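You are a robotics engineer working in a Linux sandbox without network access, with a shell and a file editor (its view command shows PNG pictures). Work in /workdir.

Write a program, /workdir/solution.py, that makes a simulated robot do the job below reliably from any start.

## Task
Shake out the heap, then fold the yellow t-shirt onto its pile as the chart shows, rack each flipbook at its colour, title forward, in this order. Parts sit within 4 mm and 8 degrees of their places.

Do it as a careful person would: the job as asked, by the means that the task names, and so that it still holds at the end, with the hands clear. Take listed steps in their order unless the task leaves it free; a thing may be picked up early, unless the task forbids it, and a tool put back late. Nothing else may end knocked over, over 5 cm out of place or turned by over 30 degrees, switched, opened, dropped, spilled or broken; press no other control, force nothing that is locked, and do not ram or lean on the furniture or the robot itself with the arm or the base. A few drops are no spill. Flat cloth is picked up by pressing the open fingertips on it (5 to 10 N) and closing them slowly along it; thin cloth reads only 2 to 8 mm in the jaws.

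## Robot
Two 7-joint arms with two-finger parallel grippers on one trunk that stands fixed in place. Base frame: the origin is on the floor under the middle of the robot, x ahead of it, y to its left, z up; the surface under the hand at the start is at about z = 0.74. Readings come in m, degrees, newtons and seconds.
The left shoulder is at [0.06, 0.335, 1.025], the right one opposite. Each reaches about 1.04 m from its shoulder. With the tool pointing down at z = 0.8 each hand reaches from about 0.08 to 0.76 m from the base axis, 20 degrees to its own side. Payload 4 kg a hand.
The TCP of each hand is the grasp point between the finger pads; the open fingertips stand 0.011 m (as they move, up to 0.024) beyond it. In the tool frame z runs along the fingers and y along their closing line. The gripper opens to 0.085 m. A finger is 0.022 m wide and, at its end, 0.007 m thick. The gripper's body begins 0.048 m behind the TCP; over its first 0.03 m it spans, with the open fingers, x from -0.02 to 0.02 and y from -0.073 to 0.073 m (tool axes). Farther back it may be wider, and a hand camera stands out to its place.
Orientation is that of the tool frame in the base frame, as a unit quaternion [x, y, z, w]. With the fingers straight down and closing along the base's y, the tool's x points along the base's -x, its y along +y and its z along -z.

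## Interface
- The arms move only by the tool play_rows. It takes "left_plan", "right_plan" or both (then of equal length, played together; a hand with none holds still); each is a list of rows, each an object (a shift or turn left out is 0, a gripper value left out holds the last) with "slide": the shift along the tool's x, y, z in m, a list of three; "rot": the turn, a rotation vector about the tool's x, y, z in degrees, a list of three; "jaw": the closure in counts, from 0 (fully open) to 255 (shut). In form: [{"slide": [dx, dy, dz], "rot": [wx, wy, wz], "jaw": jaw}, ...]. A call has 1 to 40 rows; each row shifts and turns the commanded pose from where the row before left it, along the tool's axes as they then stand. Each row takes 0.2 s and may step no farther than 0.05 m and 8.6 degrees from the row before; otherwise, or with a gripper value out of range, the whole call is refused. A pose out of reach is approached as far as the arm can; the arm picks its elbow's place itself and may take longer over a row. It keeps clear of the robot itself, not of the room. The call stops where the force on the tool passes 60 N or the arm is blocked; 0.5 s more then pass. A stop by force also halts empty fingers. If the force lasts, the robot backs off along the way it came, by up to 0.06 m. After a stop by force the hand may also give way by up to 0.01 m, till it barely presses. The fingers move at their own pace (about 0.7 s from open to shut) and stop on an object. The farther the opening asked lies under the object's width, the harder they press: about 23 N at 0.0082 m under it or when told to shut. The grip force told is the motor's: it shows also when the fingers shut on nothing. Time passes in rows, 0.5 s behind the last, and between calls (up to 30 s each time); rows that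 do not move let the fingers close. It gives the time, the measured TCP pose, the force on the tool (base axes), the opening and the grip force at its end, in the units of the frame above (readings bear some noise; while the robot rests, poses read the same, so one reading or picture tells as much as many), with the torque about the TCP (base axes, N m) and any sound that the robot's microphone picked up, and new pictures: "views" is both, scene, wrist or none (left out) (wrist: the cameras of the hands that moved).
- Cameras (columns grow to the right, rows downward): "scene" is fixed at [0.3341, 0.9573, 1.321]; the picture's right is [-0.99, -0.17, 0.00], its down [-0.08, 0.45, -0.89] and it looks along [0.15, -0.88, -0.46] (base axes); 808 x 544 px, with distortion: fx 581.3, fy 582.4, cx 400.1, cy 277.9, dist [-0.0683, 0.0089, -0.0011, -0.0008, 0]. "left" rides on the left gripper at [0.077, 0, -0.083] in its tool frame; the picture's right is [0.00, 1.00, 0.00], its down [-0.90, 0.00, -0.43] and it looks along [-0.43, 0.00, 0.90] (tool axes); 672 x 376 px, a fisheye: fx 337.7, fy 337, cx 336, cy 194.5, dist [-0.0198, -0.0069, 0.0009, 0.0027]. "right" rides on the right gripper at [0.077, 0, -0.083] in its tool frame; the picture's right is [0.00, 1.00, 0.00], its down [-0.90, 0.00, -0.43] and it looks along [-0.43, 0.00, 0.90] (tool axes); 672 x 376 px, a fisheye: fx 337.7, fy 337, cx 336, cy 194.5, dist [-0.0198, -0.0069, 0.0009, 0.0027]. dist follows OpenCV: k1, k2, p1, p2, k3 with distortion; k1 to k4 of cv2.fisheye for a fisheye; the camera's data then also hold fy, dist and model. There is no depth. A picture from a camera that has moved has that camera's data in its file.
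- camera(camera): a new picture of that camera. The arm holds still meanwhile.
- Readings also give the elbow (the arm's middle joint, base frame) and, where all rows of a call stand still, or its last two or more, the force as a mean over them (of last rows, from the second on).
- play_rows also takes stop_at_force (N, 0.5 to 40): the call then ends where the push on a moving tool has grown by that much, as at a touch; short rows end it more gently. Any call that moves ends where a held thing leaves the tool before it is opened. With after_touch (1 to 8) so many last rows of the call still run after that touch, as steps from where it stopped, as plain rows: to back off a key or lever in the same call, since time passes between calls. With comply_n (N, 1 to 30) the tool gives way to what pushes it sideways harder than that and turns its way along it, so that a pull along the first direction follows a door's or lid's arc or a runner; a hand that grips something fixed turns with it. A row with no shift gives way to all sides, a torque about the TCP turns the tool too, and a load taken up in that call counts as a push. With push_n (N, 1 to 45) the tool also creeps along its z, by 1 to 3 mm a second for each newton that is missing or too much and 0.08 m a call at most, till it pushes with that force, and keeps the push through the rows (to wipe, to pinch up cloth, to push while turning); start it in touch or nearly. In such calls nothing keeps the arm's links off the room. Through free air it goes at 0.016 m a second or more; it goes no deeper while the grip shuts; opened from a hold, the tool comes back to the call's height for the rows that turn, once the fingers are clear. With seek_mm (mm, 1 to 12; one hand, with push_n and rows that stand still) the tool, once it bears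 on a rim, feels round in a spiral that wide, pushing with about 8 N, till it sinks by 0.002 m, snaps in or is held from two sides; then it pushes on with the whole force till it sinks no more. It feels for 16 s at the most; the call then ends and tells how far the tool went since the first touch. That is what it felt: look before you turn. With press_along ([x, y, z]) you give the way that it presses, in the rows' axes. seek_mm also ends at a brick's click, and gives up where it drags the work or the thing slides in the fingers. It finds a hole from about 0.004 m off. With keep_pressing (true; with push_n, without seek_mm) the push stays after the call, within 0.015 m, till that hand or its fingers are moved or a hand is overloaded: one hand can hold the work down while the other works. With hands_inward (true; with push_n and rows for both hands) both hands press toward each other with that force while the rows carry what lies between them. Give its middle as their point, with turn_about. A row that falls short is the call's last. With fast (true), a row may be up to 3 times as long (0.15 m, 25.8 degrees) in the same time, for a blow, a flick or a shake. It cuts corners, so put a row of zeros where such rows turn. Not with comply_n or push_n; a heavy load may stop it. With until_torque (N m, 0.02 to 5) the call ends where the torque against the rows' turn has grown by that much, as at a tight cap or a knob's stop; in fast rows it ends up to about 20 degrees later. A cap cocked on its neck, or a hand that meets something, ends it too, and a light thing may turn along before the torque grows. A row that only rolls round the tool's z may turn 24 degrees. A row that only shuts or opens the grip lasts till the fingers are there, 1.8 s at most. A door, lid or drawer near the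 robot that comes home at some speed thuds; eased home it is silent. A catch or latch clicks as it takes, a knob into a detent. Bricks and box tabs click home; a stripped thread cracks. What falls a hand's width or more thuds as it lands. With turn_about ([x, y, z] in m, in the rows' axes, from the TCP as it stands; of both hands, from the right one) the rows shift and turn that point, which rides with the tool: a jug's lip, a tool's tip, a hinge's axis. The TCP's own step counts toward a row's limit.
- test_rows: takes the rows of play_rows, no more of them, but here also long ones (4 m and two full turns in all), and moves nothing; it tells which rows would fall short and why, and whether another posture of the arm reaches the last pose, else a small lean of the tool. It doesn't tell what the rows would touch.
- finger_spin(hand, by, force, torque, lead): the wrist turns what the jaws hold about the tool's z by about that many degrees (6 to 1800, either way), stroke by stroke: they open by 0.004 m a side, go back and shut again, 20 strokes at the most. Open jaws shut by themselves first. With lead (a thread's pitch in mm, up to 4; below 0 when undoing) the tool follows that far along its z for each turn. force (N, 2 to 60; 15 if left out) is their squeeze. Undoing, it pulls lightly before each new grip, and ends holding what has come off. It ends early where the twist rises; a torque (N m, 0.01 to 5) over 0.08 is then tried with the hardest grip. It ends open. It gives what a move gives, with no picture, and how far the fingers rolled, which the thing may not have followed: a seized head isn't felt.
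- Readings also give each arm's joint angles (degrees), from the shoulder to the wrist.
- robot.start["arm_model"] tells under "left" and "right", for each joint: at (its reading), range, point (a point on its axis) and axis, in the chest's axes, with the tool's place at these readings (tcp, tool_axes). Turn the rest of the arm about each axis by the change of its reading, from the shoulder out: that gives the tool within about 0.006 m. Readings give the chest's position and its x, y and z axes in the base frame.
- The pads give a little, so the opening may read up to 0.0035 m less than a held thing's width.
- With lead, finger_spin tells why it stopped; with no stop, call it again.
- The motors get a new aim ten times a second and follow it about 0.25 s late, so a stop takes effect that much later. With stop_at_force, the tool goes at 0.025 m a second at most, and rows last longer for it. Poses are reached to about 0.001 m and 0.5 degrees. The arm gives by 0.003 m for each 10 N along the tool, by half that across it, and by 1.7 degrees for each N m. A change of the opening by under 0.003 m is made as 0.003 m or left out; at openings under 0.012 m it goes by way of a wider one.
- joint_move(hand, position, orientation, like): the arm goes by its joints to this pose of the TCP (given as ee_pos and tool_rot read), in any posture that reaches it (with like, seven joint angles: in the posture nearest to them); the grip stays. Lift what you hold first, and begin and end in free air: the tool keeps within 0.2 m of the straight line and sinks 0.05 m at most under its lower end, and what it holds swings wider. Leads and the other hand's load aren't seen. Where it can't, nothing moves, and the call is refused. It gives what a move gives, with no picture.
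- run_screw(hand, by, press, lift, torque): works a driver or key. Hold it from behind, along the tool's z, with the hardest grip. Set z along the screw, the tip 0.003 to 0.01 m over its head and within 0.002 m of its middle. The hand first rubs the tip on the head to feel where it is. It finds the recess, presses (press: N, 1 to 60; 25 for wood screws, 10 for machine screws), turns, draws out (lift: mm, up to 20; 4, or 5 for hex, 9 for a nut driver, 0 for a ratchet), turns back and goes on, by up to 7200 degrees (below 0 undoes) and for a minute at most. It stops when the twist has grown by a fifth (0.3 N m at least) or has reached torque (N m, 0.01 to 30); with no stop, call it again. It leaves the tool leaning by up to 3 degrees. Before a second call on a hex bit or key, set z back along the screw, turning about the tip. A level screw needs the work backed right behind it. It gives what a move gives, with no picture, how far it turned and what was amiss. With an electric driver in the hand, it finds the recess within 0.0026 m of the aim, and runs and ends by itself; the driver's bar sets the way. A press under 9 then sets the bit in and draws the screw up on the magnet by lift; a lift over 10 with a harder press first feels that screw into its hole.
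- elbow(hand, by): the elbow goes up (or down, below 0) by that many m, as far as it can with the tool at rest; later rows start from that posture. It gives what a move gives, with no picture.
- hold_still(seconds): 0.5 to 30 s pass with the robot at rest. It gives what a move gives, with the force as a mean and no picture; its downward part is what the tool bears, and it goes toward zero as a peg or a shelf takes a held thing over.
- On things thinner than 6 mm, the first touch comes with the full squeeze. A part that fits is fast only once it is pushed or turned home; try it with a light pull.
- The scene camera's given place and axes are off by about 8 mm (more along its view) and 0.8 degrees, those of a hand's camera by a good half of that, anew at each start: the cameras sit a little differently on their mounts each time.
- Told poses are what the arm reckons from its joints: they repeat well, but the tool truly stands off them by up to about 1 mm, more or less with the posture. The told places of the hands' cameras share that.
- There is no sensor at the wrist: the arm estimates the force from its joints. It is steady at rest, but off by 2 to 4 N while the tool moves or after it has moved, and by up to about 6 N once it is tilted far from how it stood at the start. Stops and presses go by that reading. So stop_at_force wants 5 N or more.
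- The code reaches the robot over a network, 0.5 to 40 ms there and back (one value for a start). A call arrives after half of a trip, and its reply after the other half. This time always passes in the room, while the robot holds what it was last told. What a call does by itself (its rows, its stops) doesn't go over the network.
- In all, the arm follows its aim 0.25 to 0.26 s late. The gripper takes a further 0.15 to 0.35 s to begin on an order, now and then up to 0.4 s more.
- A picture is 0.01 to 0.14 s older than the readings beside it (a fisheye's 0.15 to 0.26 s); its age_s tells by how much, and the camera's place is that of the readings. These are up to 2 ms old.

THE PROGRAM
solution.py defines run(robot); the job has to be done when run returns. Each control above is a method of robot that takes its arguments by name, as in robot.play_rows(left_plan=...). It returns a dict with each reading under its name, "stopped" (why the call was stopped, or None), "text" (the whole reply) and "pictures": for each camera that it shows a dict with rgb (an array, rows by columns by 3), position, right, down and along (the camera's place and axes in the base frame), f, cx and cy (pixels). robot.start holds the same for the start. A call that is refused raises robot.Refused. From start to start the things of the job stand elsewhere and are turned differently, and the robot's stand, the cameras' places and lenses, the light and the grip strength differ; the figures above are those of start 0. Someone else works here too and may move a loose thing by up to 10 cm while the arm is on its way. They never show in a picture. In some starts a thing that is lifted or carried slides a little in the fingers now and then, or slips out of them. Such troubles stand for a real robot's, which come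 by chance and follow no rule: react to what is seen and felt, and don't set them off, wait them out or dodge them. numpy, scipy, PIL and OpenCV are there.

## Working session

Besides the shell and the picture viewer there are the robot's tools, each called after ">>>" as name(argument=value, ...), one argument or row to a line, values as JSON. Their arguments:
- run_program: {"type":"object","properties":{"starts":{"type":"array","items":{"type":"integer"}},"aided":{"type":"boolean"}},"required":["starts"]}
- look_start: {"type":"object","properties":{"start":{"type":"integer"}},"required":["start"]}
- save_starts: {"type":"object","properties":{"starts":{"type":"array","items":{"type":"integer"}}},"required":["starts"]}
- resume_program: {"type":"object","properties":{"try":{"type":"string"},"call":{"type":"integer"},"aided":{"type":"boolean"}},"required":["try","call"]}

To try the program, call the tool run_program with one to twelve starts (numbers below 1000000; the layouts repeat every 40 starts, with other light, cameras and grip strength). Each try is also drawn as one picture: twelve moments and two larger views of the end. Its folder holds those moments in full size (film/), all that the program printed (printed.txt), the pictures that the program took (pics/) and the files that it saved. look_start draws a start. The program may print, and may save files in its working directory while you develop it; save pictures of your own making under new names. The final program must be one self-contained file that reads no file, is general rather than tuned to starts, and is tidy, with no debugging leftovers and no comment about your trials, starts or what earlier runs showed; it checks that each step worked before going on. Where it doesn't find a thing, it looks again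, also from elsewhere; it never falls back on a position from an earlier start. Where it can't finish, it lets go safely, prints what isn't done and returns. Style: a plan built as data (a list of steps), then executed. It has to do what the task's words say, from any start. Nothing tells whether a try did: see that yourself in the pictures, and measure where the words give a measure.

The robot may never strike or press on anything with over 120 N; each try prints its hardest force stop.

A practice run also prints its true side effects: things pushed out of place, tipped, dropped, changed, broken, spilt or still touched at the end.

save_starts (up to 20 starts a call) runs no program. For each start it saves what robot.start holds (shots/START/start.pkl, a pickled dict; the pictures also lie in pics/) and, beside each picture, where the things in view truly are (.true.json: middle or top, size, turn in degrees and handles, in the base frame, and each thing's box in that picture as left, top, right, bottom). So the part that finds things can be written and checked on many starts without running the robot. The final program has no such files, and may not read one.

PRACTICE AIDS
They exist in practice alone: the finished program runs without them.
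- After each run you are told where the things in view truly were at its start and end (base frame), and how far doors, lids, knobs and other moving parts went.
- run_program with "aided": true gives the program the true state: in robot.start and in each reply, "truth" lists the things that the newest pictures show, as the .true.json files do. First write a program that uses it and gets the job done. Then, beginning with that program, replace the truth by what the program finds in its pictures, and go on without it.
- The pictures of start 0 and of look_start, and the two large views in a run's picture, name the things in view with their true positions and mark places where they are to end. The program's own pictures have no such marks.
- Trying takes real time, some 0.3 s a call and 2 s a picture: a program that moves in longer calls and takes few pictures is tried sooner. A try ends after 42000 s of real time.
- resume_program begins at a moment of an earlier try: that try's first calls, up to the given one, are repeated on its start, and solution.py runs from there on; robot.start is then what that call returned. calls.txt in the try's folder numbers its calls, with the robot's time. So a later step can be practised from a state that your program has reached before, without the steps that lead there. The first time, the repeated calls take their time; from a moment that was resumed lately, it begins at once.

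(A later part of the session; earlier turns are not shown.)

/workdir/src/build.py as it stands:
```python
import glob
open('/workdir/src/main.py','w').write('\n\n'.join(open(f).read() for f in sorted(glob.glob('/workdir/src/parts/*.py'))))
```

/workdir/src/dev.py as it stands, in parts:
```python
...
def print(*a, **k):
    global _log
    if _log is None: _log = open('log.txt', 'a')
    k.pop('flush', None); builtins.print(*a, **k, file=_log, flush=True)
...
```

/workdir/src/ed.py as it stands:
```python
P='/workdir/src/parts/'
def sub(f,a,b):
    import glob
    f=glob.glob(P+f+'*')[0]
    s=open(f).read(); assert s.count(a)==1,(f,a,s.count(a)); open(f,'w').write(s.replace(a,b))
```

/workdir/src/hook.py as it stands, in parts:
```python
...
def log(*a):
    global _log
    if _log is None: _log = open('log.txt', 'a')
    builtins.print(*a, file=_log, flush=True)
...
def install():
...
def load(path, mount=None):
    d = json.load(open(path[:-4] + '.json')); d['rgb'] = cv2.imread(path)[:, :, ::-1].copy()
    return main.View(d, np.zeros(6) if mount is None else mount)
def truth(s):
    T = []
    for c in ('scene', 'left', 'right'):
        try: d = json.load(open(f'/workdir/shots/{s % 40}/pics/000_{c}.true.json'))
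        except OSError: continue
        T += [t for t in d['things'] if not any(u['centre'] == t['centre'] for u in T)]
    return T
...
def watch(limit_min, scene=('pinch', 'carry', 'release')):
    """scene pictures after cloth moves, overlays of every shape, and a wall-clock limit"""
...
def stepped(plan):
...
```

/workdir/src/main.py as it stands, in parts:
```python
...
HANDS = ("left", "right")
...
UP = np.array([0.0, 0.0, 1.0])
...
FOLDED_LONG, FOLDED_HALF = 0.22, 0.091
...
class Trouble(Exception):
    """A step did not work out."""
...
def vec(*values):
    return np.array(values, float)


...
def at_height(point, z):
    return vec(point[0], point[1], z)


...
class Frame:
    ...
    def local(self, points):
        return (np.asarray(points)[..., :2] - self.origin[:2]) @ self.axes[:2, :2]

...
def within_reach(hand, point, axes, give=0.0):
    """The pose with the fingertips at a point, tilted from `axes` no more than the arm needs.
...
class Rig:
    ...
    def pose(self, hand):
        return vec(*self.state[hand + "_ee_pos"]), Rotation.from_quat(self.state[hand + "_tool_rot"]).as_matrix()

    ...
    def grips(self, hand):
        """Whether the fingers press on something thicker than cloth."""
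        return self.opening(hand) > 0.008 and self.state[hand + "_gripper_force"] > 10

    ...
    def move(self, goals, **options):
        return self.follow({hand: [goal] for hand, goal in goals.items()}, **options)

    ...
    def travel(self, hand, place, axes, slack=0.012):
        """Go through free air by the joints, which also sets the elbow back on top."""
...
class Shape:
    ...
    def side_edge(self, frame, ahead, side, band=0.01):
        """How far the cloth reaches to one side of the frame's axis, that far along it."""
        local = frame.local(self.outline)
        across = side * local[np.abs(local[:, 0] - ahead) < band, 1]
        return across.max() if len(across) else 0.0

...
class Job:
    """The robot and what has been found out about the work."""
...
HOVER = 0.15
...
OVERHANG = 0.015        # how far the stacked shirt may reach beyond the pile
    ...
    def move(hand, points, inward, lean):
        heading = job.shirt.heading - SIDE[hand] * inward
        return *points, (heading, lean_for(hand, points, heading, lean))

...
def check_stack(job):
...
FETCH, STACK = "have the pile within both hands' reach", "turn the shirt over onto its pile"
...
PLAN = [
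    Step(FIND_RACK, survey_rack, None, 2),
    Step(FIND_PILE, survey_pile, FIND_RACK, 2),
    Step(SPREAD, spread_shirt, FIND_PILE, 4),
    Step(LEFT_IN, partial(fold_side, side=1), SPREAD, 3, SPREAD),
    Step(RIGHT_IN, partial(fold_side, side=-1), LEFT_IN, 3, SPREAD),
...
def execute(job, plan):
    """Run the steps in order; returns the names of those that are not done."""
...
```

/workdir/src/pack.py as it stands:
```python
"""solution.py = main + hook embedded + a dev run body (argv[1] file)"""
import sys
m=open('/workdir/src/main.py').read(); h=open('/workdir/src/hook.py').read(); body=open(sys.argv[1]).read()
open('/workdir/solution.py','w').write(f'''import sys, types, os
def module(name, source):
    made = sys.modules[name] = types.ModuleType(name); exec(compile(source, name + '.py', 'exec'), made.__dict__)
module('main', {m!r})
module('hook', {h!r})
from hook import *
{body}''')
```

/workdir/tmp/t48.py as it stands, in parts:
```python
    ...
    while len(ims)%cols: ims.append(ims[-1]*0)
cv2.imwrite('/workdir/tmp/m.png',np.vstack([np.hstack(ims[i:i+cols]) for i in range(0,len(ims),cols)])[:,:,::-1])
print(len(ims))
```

```bash
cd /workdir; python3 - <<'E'
import cv2,glob,json,numpy as np
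best=[]
for f in glob.glob('shots/*/pics/000_*.true.json'):
    d=json.load(open(f))
    for t in d['things']:
        if 'chart' in t['name'] and 'box' in t:
            b=t['box']; best.append(((b[2]-b[0])*(b[3]-b[1]),f,b))
best.sort(reverse=True); print(best[:4])
ims=[]
for _,f,b in best[:2]:
    im=cv2.imread(f.replace('.true.json','.png')); b=[max(0,int(x)) for x in b]
    c=im[b[1]:b[3],b[0]:b[2]]; ims.append(cv2.resize(c,(800,int(800*c.shape[0]/c.shape[1])),interpolation=cv2.INTER_CUBIC))
h=max(i.shape[0] for i in ims)
cv2.imwrite('tmp/m.png',np.hstack([np.pad(i,((0,h-i.shape[0]),(0,0),(0,0))) for i in ims]))
E
```

```text
[]
  File "<stdin>", line 13, in <module>
ValueError: max() iterable argument is empty
```

View /workdir/tmp/m.png

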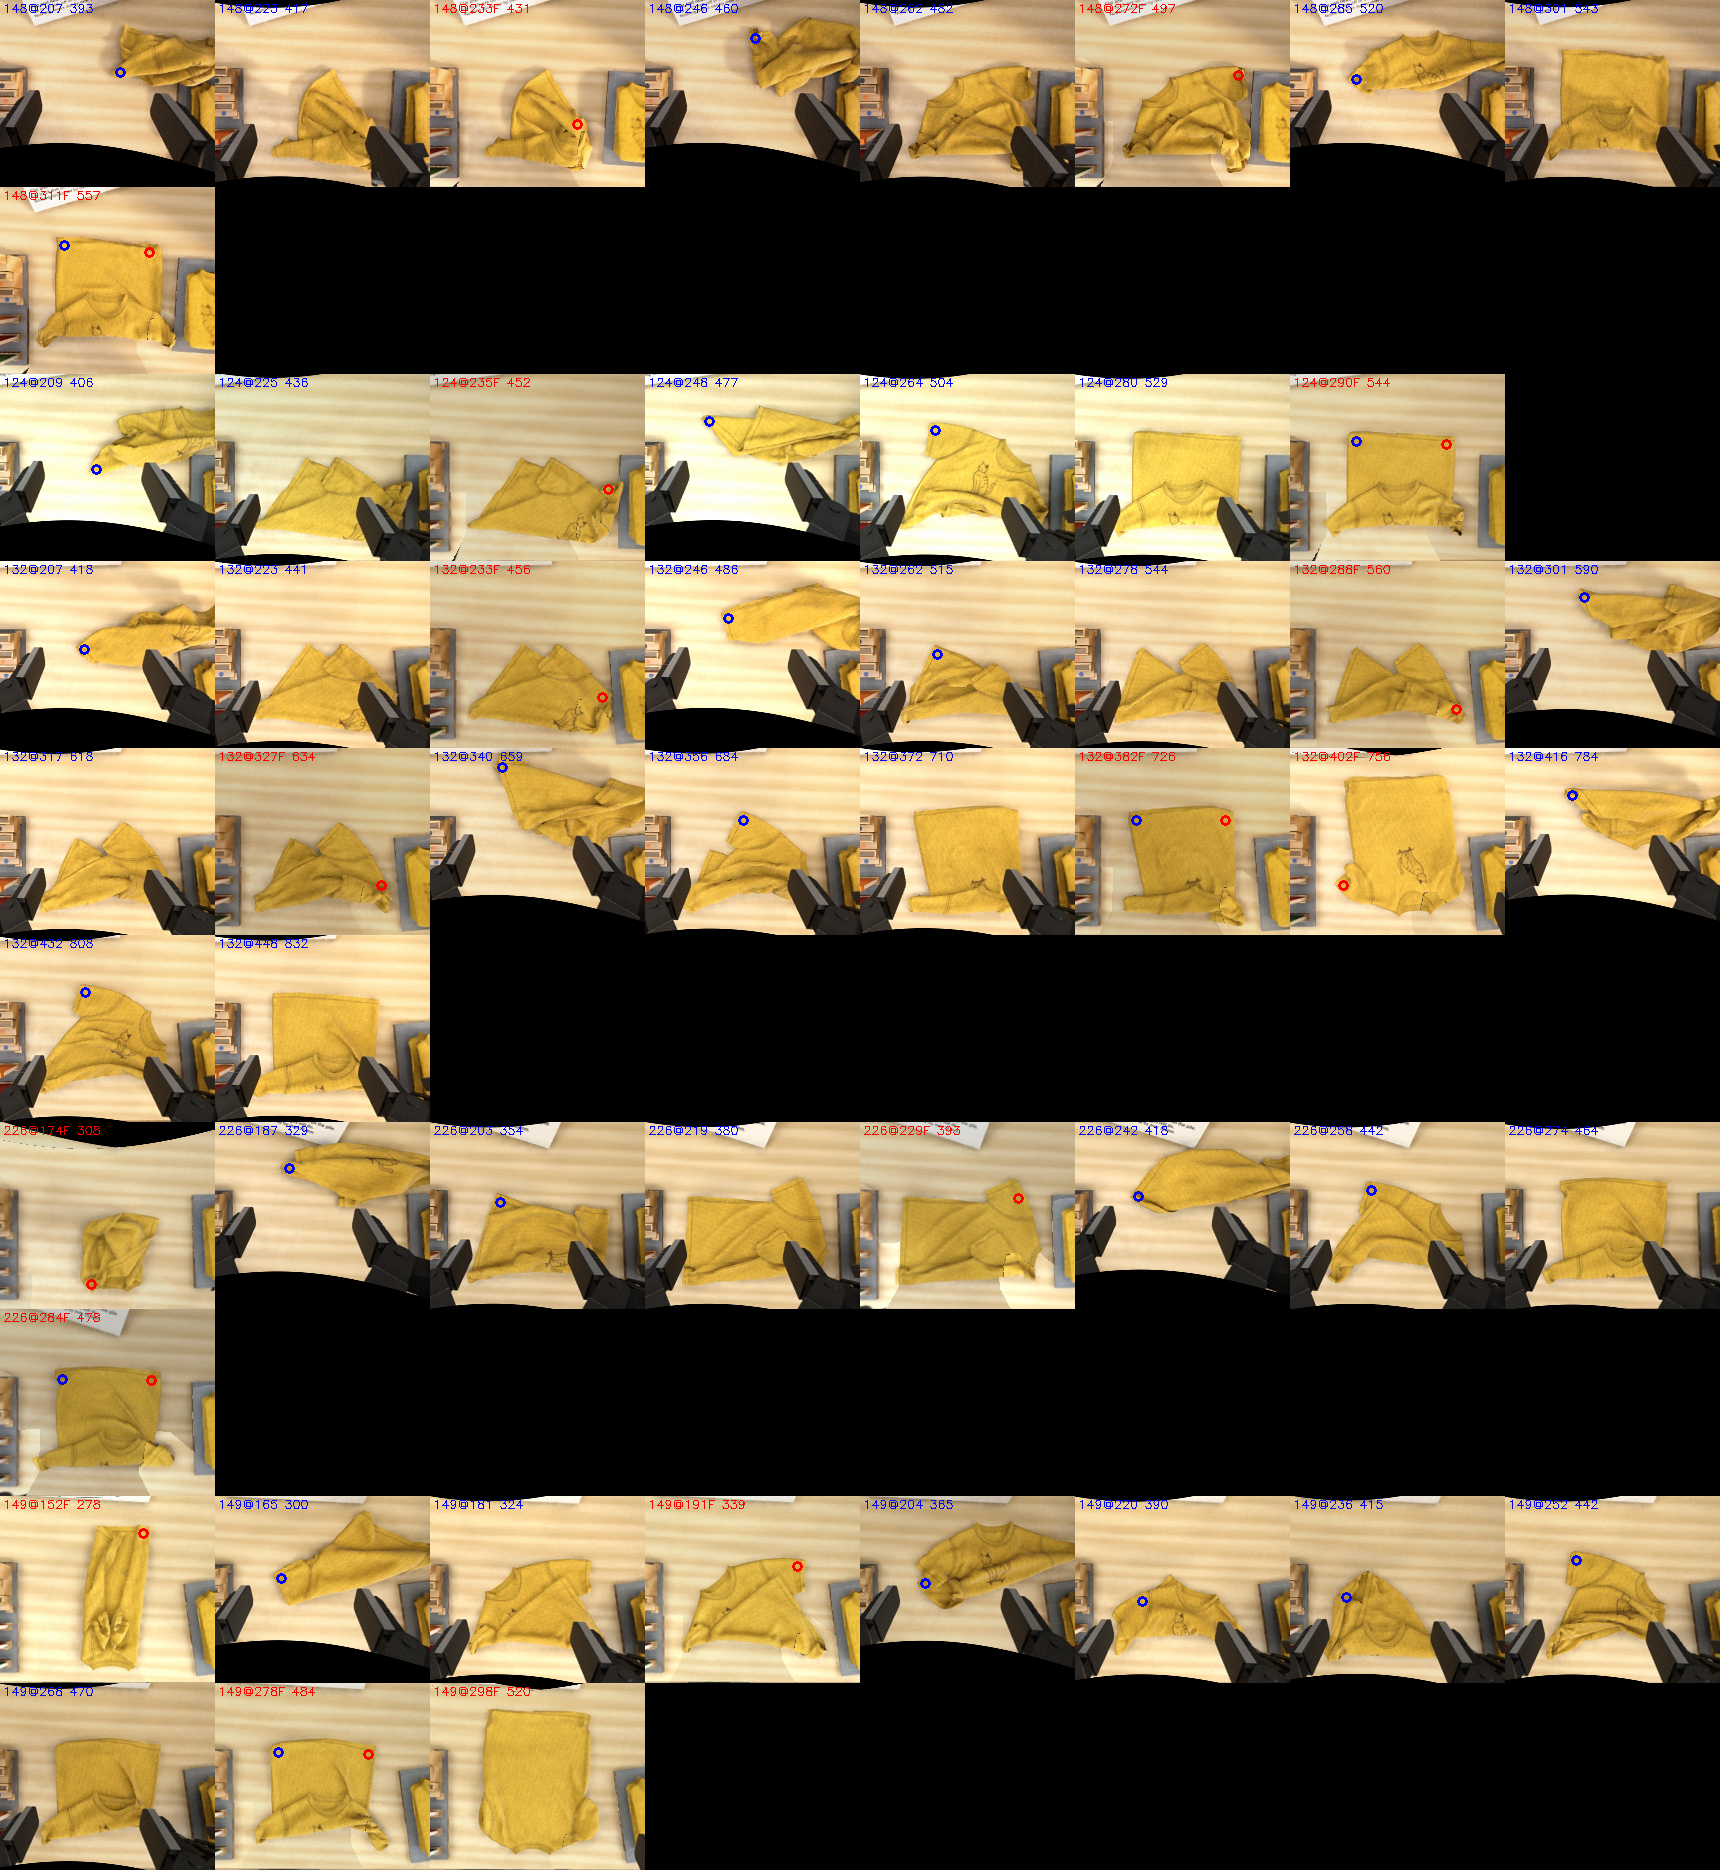

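```bash
cd /workdir; cat tmp/t41.py; python3 tmp/t41.py 030 033 037
```

```text
"""stack measures: runs"""
import sys; sys.path.insert(0,'/workdir/src')
from hook import *
import glob,re
main.print=lambda *a:L.append(a)
for run in sys.argv[1:]:
  for d in sorted(glob.glob(f'runs/{run}_start*')):
    T=open(d+'/log.txt').read()
    for m in re.finditer(r'STEP check that the shirt[^\n]* (\d+)\n',T):
        n=int(m.group(1)); job=pickle.load(open(d+'/job%03d.pkl'%n,'rb')); pile=job['pile']
        f=[p for p in sorted(glob.glob(d+'/v*.pkl')) if int(p[-7:-4])>n][0]; views,patch=reshape(f)
        sh=min(yellow_shapes(views,patch),key=lambda s:np.linalg.norm(pile.local(s.centre))); l=1000*pile.local(sh.outline); L=[]
        shows_print(sh,pile.moved(0.15,0,180))
        e=[np.array([sh.side_edge(pile,at,side,0.004) for at in np.linspace(-0.08,0.08,17)])*1000 for side in (1,-1)]
        print(d[5:],'near %.0f far %.0f left %.0f right %.0f'%(-l[:,0].min(),l[:,0].max(),l[:,1].max(),-l[:,1].min()),'size %.0f x %.0f'%tuple(np.ptp(l,axis=0)),'bulge',[round(x.max()-np.median(x)) for x in e],'print %.3f'%L[0][1][0])
030_start122 near 121 far 117 left 95 right 96 size 238 x 191 bulge [3, 7] print 0.068
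030_start128 near 131 far 119 left 85 right 85 size 250 x 170 bulge [2, 1] print 0.069
030_start135 near 122 far 116 left 91 right 85 size 238 x 176 bulge [4, 4] print 0.013
030_start136 near 127 far 111 left 85 right 94 size 238 x 179 bulge [2, 5] print 0.064
030_start137 near 117 far 119 left 94 right 96 size 236 x 190 bulge [5, 7] print 0.070
030_start139 near 112 far 121 left 108 right 95 size 233 x 203 bulge [18, 3] print 0.092
030_start140 near 123 far 111 left 88 right 109 size 234 x 197 bulge [4, 13] print 0.060
030_start150 near 124 far 116 left 92 right 90 size 240 x 182 bulge [2, 2] print 0.085
030_start151 near 124 far 110 left 85 right 105 size 234 x 190 bulge [0, 7] print 0.030
030_start154 near 121 far 115 left 89 right 99 size 236 x 188 bulge [3, 3] print 0.096
030_start155 near 127 far 121 left 97 right 111 size 248 x 208 bulge [9, 5] print 0.088
030_start157 near 116 far 118 left 85 right 95 size 234 x 180 bulge [2, 5] print 0.086
033_start200 near 118 far 103 left 97 right 86 size 221 x 183 bulge [4, 2] print 0.045
033_start201 near 116 far 112 left 94 right 87 size 228 x 181 bulge [5, 2] print 0.061
033_start203 near 119 far 110 left 97 right 89 size 229 x 186 bulge [7, 2] print 0.032
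033_start205 near 111 far 109 left 95 right 96 size 220 x 191 bulge [5, 5] print 0.020
033_start206 near 115 far 109 left 104 right 96 size 224 x 200 bulge [7, 5] print 0.056
033_start207 near 113 far 112 left 89 right 85 size 225 x 174 bulge [3, 1] print 0.057
033_start209 near 105 far 111 left 90 right 95 size 216 x 185 bulge [2, 2] print 0.077
033_start213 near 115 far 109 left 110 right 89 size 224 x 199 bulge [10, 2] print 0.057
033_start222 near 119 far 104 left 91 right 92 size 223 x 183 bulge [2, 4] print 0.072
033_start223 near 119 far 106 left 109 right 98 size 225 x 207 bulge [5, 3] print 0.023
033_start226 near 114 far 111 left 86 right 106 size 225 x 192 bulge [3, 6] print 0.047
033_start227 near 110 far 122 left 103 right 84 size 232 x 187 bulge [8, 1] print 0.086
037_start124 near 112 far 118 left 92 right 89 size 230 x 181 bulge [3, 1] print 0.075
037_start124 near 106 far 119 left 90 right 91 size 225 x 181 bulge [2, 4] print 0.085
037_start130 near 121 far 114 left 96 right 92 size 235 x 188 bulge [6, 2] print 0.078
037_start130 near 125 far 110 left 107 right 99 size 235 x 206 bulge [11, 5] print 0.079
037_start132 near 122 far 101 left 97 right 92 size 223 x 189 bulge [4, 8] print 0.045
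037_start132 near 113 far 115 left 94 right 100 size 228 x 194 bulge [3, 4] print 0.059
037_start138 near 131 far 123 left 87 right 85 size 254 x 172 bulge [3, 1] print 0.092
037_start138 near 111 far 112 left 86 right 100 size 223 x 186 bulge [2, 13] print 0.067
037_start144 near 134 far 150 left 135 right 84 size 284 x 219 bulge [23, 1] print 0.036
037_start148 near 116 far 115 left 98 right 85 size 231 x 183 bulge [6, 1] print 0.054
037_start148 near 115 far 107 left 93 right 88 size 222 x 181 bulge [3, 1] print 0.053
037_start149 near 121 far 117 left 100 right 94 size 238 x 194 bulge [10, 4] print 0.075
037_start149 near 109 far 127 left 101 right 85 size 236 x 186 bulge [10, 1] print 0.071
037_start152 near 111 far 112 left 103 right 104 size 223 x 207 bulge [8, 7] print 0.070
037_start152 near 110 far 117 left 99 right 87 size 227 x 186 bulge [7, 1] print 0.070
037_start156 near 116 far 109 left 92 right 96 size 225 x 188 bulge [3, 3] print 0.067
037_start156 near 118 far 111 left 92 right 93 size 229 x 185 bulge [2, 4] print 0.071
037_start158 near 111 far 116 left 91 right 94 size 227 x 185 bulge [2, 7] print 0.090
037_start158 near 111 far 115 left 89 right 89 size 226 x 178 bulge [1, 1] print 0.083
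037_start159 near 117 far 101 left 87 right 90 size 218 x 177 bulge [1, 2] print 0.071
037_start178 near 114 far 112 left 92 right 88 size 226 x 180 bulge [7, 5] print 0.084
```

```bash
cd /workdir/src; python3 - <<'E'
from ed import sub
sub('62', '''    hovers = {hand: within_reach(hand, point + HOVER * UP, axes, give=0.06) for hand, (point, axes) in grips.items()}
    for hand in sorted(HANDS, key=lambda hand: abs(job.work.local(rig.pose(hand)[0])[1])):
        if hand in grips:
            rig.travel(hand, *hovers[hand])
''', '''    hovers = {hand: within_reach(hand, point + at_height(-0.03 * axes[:, 2], HOVER), axes, give=0.06)
              for hand, (point, axes) in grips.items()}
    for hand in sorted(HANDS, key=lambda hand: abs(job.work.local(rig.pose(hand)[0])[1])):
        if hand in grips:
            rig.travel(hand, *hovers[hand])
''')
sub('66', 'max((left + right) / 2 - 0.016, 0.04), 40', 'max((left + right) / 2 - 0.014, 0.033), 40')
sub('66', '''OVERHANG = 0.015        # how far the stacked shirt may reach beyond the pile
FOLD_ROLL = 0.018       # what the hem's fold takes from the length until it is patted flat
''', '''FOLD_ROLL = 0.02        # what the hem's fold takes from the length until it is patted flat
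OFF_PILE = 0.025        # how far the stacked shirt's size and edges may differ from the pile's
STICKS_OUT = 0.015      # how far a part of it may stand out from its side
''')
sub('66', '- FOLDED_LONG) > 0.028 or', '- FOLDED_LONG) > 0.022 or')
sub('66', '''    local = job.pile.local(shape.outline)
    print("stacked", local.min(0), local.max(0))
    if (np.abs(local).max(0) - (FOLDED_LONG / 2, FOLDED_HALF)).max() > OVERHANG:
        raise Trouble("the shirt sticks out over its pile")
''', '''    local, size = job.pile.local(shape.outline), vec(FOLDED_LONG, 2 * FOLDED_HALF)
    print("stacked", local.min(0), local.max(0))
    if np.max([np.ptp(local, axis=0) - size, np.abs(local).max(0) - size / 2]) > OFF_PILE:
        raise Trouble("the shirt reaches too far over its pile")
    for side in (1, -1):
        edge = [shape.side_edge(job.pile, at, side, 0.004) for at in np.linspace(-0.08, 0.08, 17)]
        if max(edge) - np.median(edge) > STICKS_OUT:
            raise Trouble("a part of the shirt sticks out")
''')
E
python3 build.py; cd ..; cat > tmp/body_redo.py <<'E'
def run(robot):
    if '/runs/' not in os.getcwd(): return main.run(robot)
    install(); watch(150); job = Job(robot); first = [True]
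    def check(job):
        try: check_stack(job)
        except Trouble as t:
            log('BAD STACK', t)
        was, first[0] = first[0], False
        if was and main.PATIENCE: raise Trouble('forced refold')
    plan = [st._replace(action=check) if st.action is check_stack else st for st in PLAN if 'rack the' not in st.name and st.name != 'check the rack']
    try: log('UNDONE', execute(job, stepped(plan)))
    except Exception: log(traceback.format_exc())
E
python3 src/pack.py tmp/body_redo.py; cat tmp/t6.py | head -40; timeout 500 python3 tmp/t6.py 10 18 24 37 20 2>&1 | tail -20
```

```text
import sys; sys.path.insert(0,'/workdir/src')
from dry import *
class Refused(Exception): pass
class Fake:
    Refused = Refused
    def __init__(s):
        s.P={h:(vec(0.45,0.3*SIDE[h],1.05),facing(0)) for h in HANDS}; s.t=0; s.start=s.out(); s.warn=[]; s.gap={}
    def out(s):
        o={'time':s.t}
        for h in HANDS:
            o[h+'_ee_pos']=s.P[h][0].tolist(); o[h+'_tool_rot']=Rotation.from_matrix(s.P[h][1]).as_quat().tolist(); o[h+'_opening']=0.003; o[h+'_ft_force']=[0,0,0]
        return o
    def check(s,h):
        q=elbow_up(h,*s.P[h]); st=stretch(h,*s.P[h])
        if not 0.25<st<0.73 or abs(q[5])>115 or abs(q[6])>172 or abs(q[0])>100:
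            f=sys._getframe(1); n=[]
            while f:
                if f.f_code.co_filename.endswith('main.py'): n.append(f.f_code.co_name)
                f=f.f_back
            w=(h,'<'.join(n[2:5]))
            if w not in [x[0] for x in s.warn]: s.warn.append((w,round(st,3),np.round(q).astype(int).tolist()))
    def clear(s):
        pts={}
        for h in HANDS:
            p,a=s.P[h]; w=p-WRIST_TO_TCP*a[:,2]; q=elbow_up(h,p,a); e=SHOULDER[h]+UPPER_ARM*(turn('z',-SIDE[h]*q[0])@turn('y',q[1]))[:,2]
            t=np.linspace(0,1,12)[:,None]; g=p-0.085*a[:,2]
            P=[np.c_[SHOULDER[h]+t*(e-SHOULDER[h]),[0.047]*12],np.c_[e+t*(w-e),[0.045]*12],np.c_[w+t*(g-w),[0.042]*12],np.c_[p+a@CAMERA_PLACE-0.01*a[:,2]+(2*t-1)*0.05*a[:,1],[0.018]*12]]
            pts[h]=np.vstack(P)
        A,B=pts['left'],pts['right']; d=(np.linalg.norm(A[:,None,:3]-B[None,:,:3],axis=2)-A[:,None,3]-B[None,:,3]).min()
        f=sys._getframe(1); n=[]
        while f:
            if f.f_code.co_filename.endswith('main.py'): n.append(f.f_code.co_name)
            f=f.f_back
        s.gap[n[-1]]=min(s.gap.get(n[-1],9),round(float(d),3))
    def play_rows(s,**k):
        for i in range(max(len(k.get(h+'_plan',[])) for h in HANDS)):
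          s.clear()
          for h in HANDS:
            for r in k.get(h+'_plan',[])[i:i+1]:
                p,a=s.P[h]; sl=np.array(r.get('slide',[0,0,0])); ro=np.array(r.get('rot',[0,0,0]))
10 ok [0.138, 0.063, 0.014, 0.048, 0.576] []
18 check that the shirt lies square on its pile the shirt reaches too far over its pile [0.161, 0.041, 0.02, 0.5, 0.048, 0.437] [[(-27, 20), (22, 15)], [(-64, 55), (12, 25)]]
24 ok [0.145, 0.053, 0.014, 0.033, 0.373] []
37 ok [0.12, 0.034, 0.014, 0.047, 0.31] []
20 ok [0.145, 0.054, 0.014, 0.048, 0.573] []
```

```bash
cd /workdir/src; python3 - <<'E'
from ed import sub
sub('66', '''    return {far: move(far, sleeve, across[far] + 6, 40), near: move(near, corner, 10, 25)}
''', '''    shorter = [sleeve[0], 0.1 * sleeve[0] + 0.9 * sleeve[1]]     # fingers that point outward take up less cloth
    return {far: move(far, shorter, across[far] + 6, 40), near: move(near, corner, 10, 25)}
''')
E
python3 build.py; cd ..; python3 src/pack.py tmp/body_redo.py; timeout 300 python3 tmp/t6.py 37 20 31 2>&1 | tail
```

```text
37 ok [0.12, 0.034, 0.014, 0.047, 0.31] []
20 ok [0.145, 0.054, 0.014, 0.048, 0.573] []
31 ok [0.144, 0.062, 0.014, 0.048, 0.575] []
```

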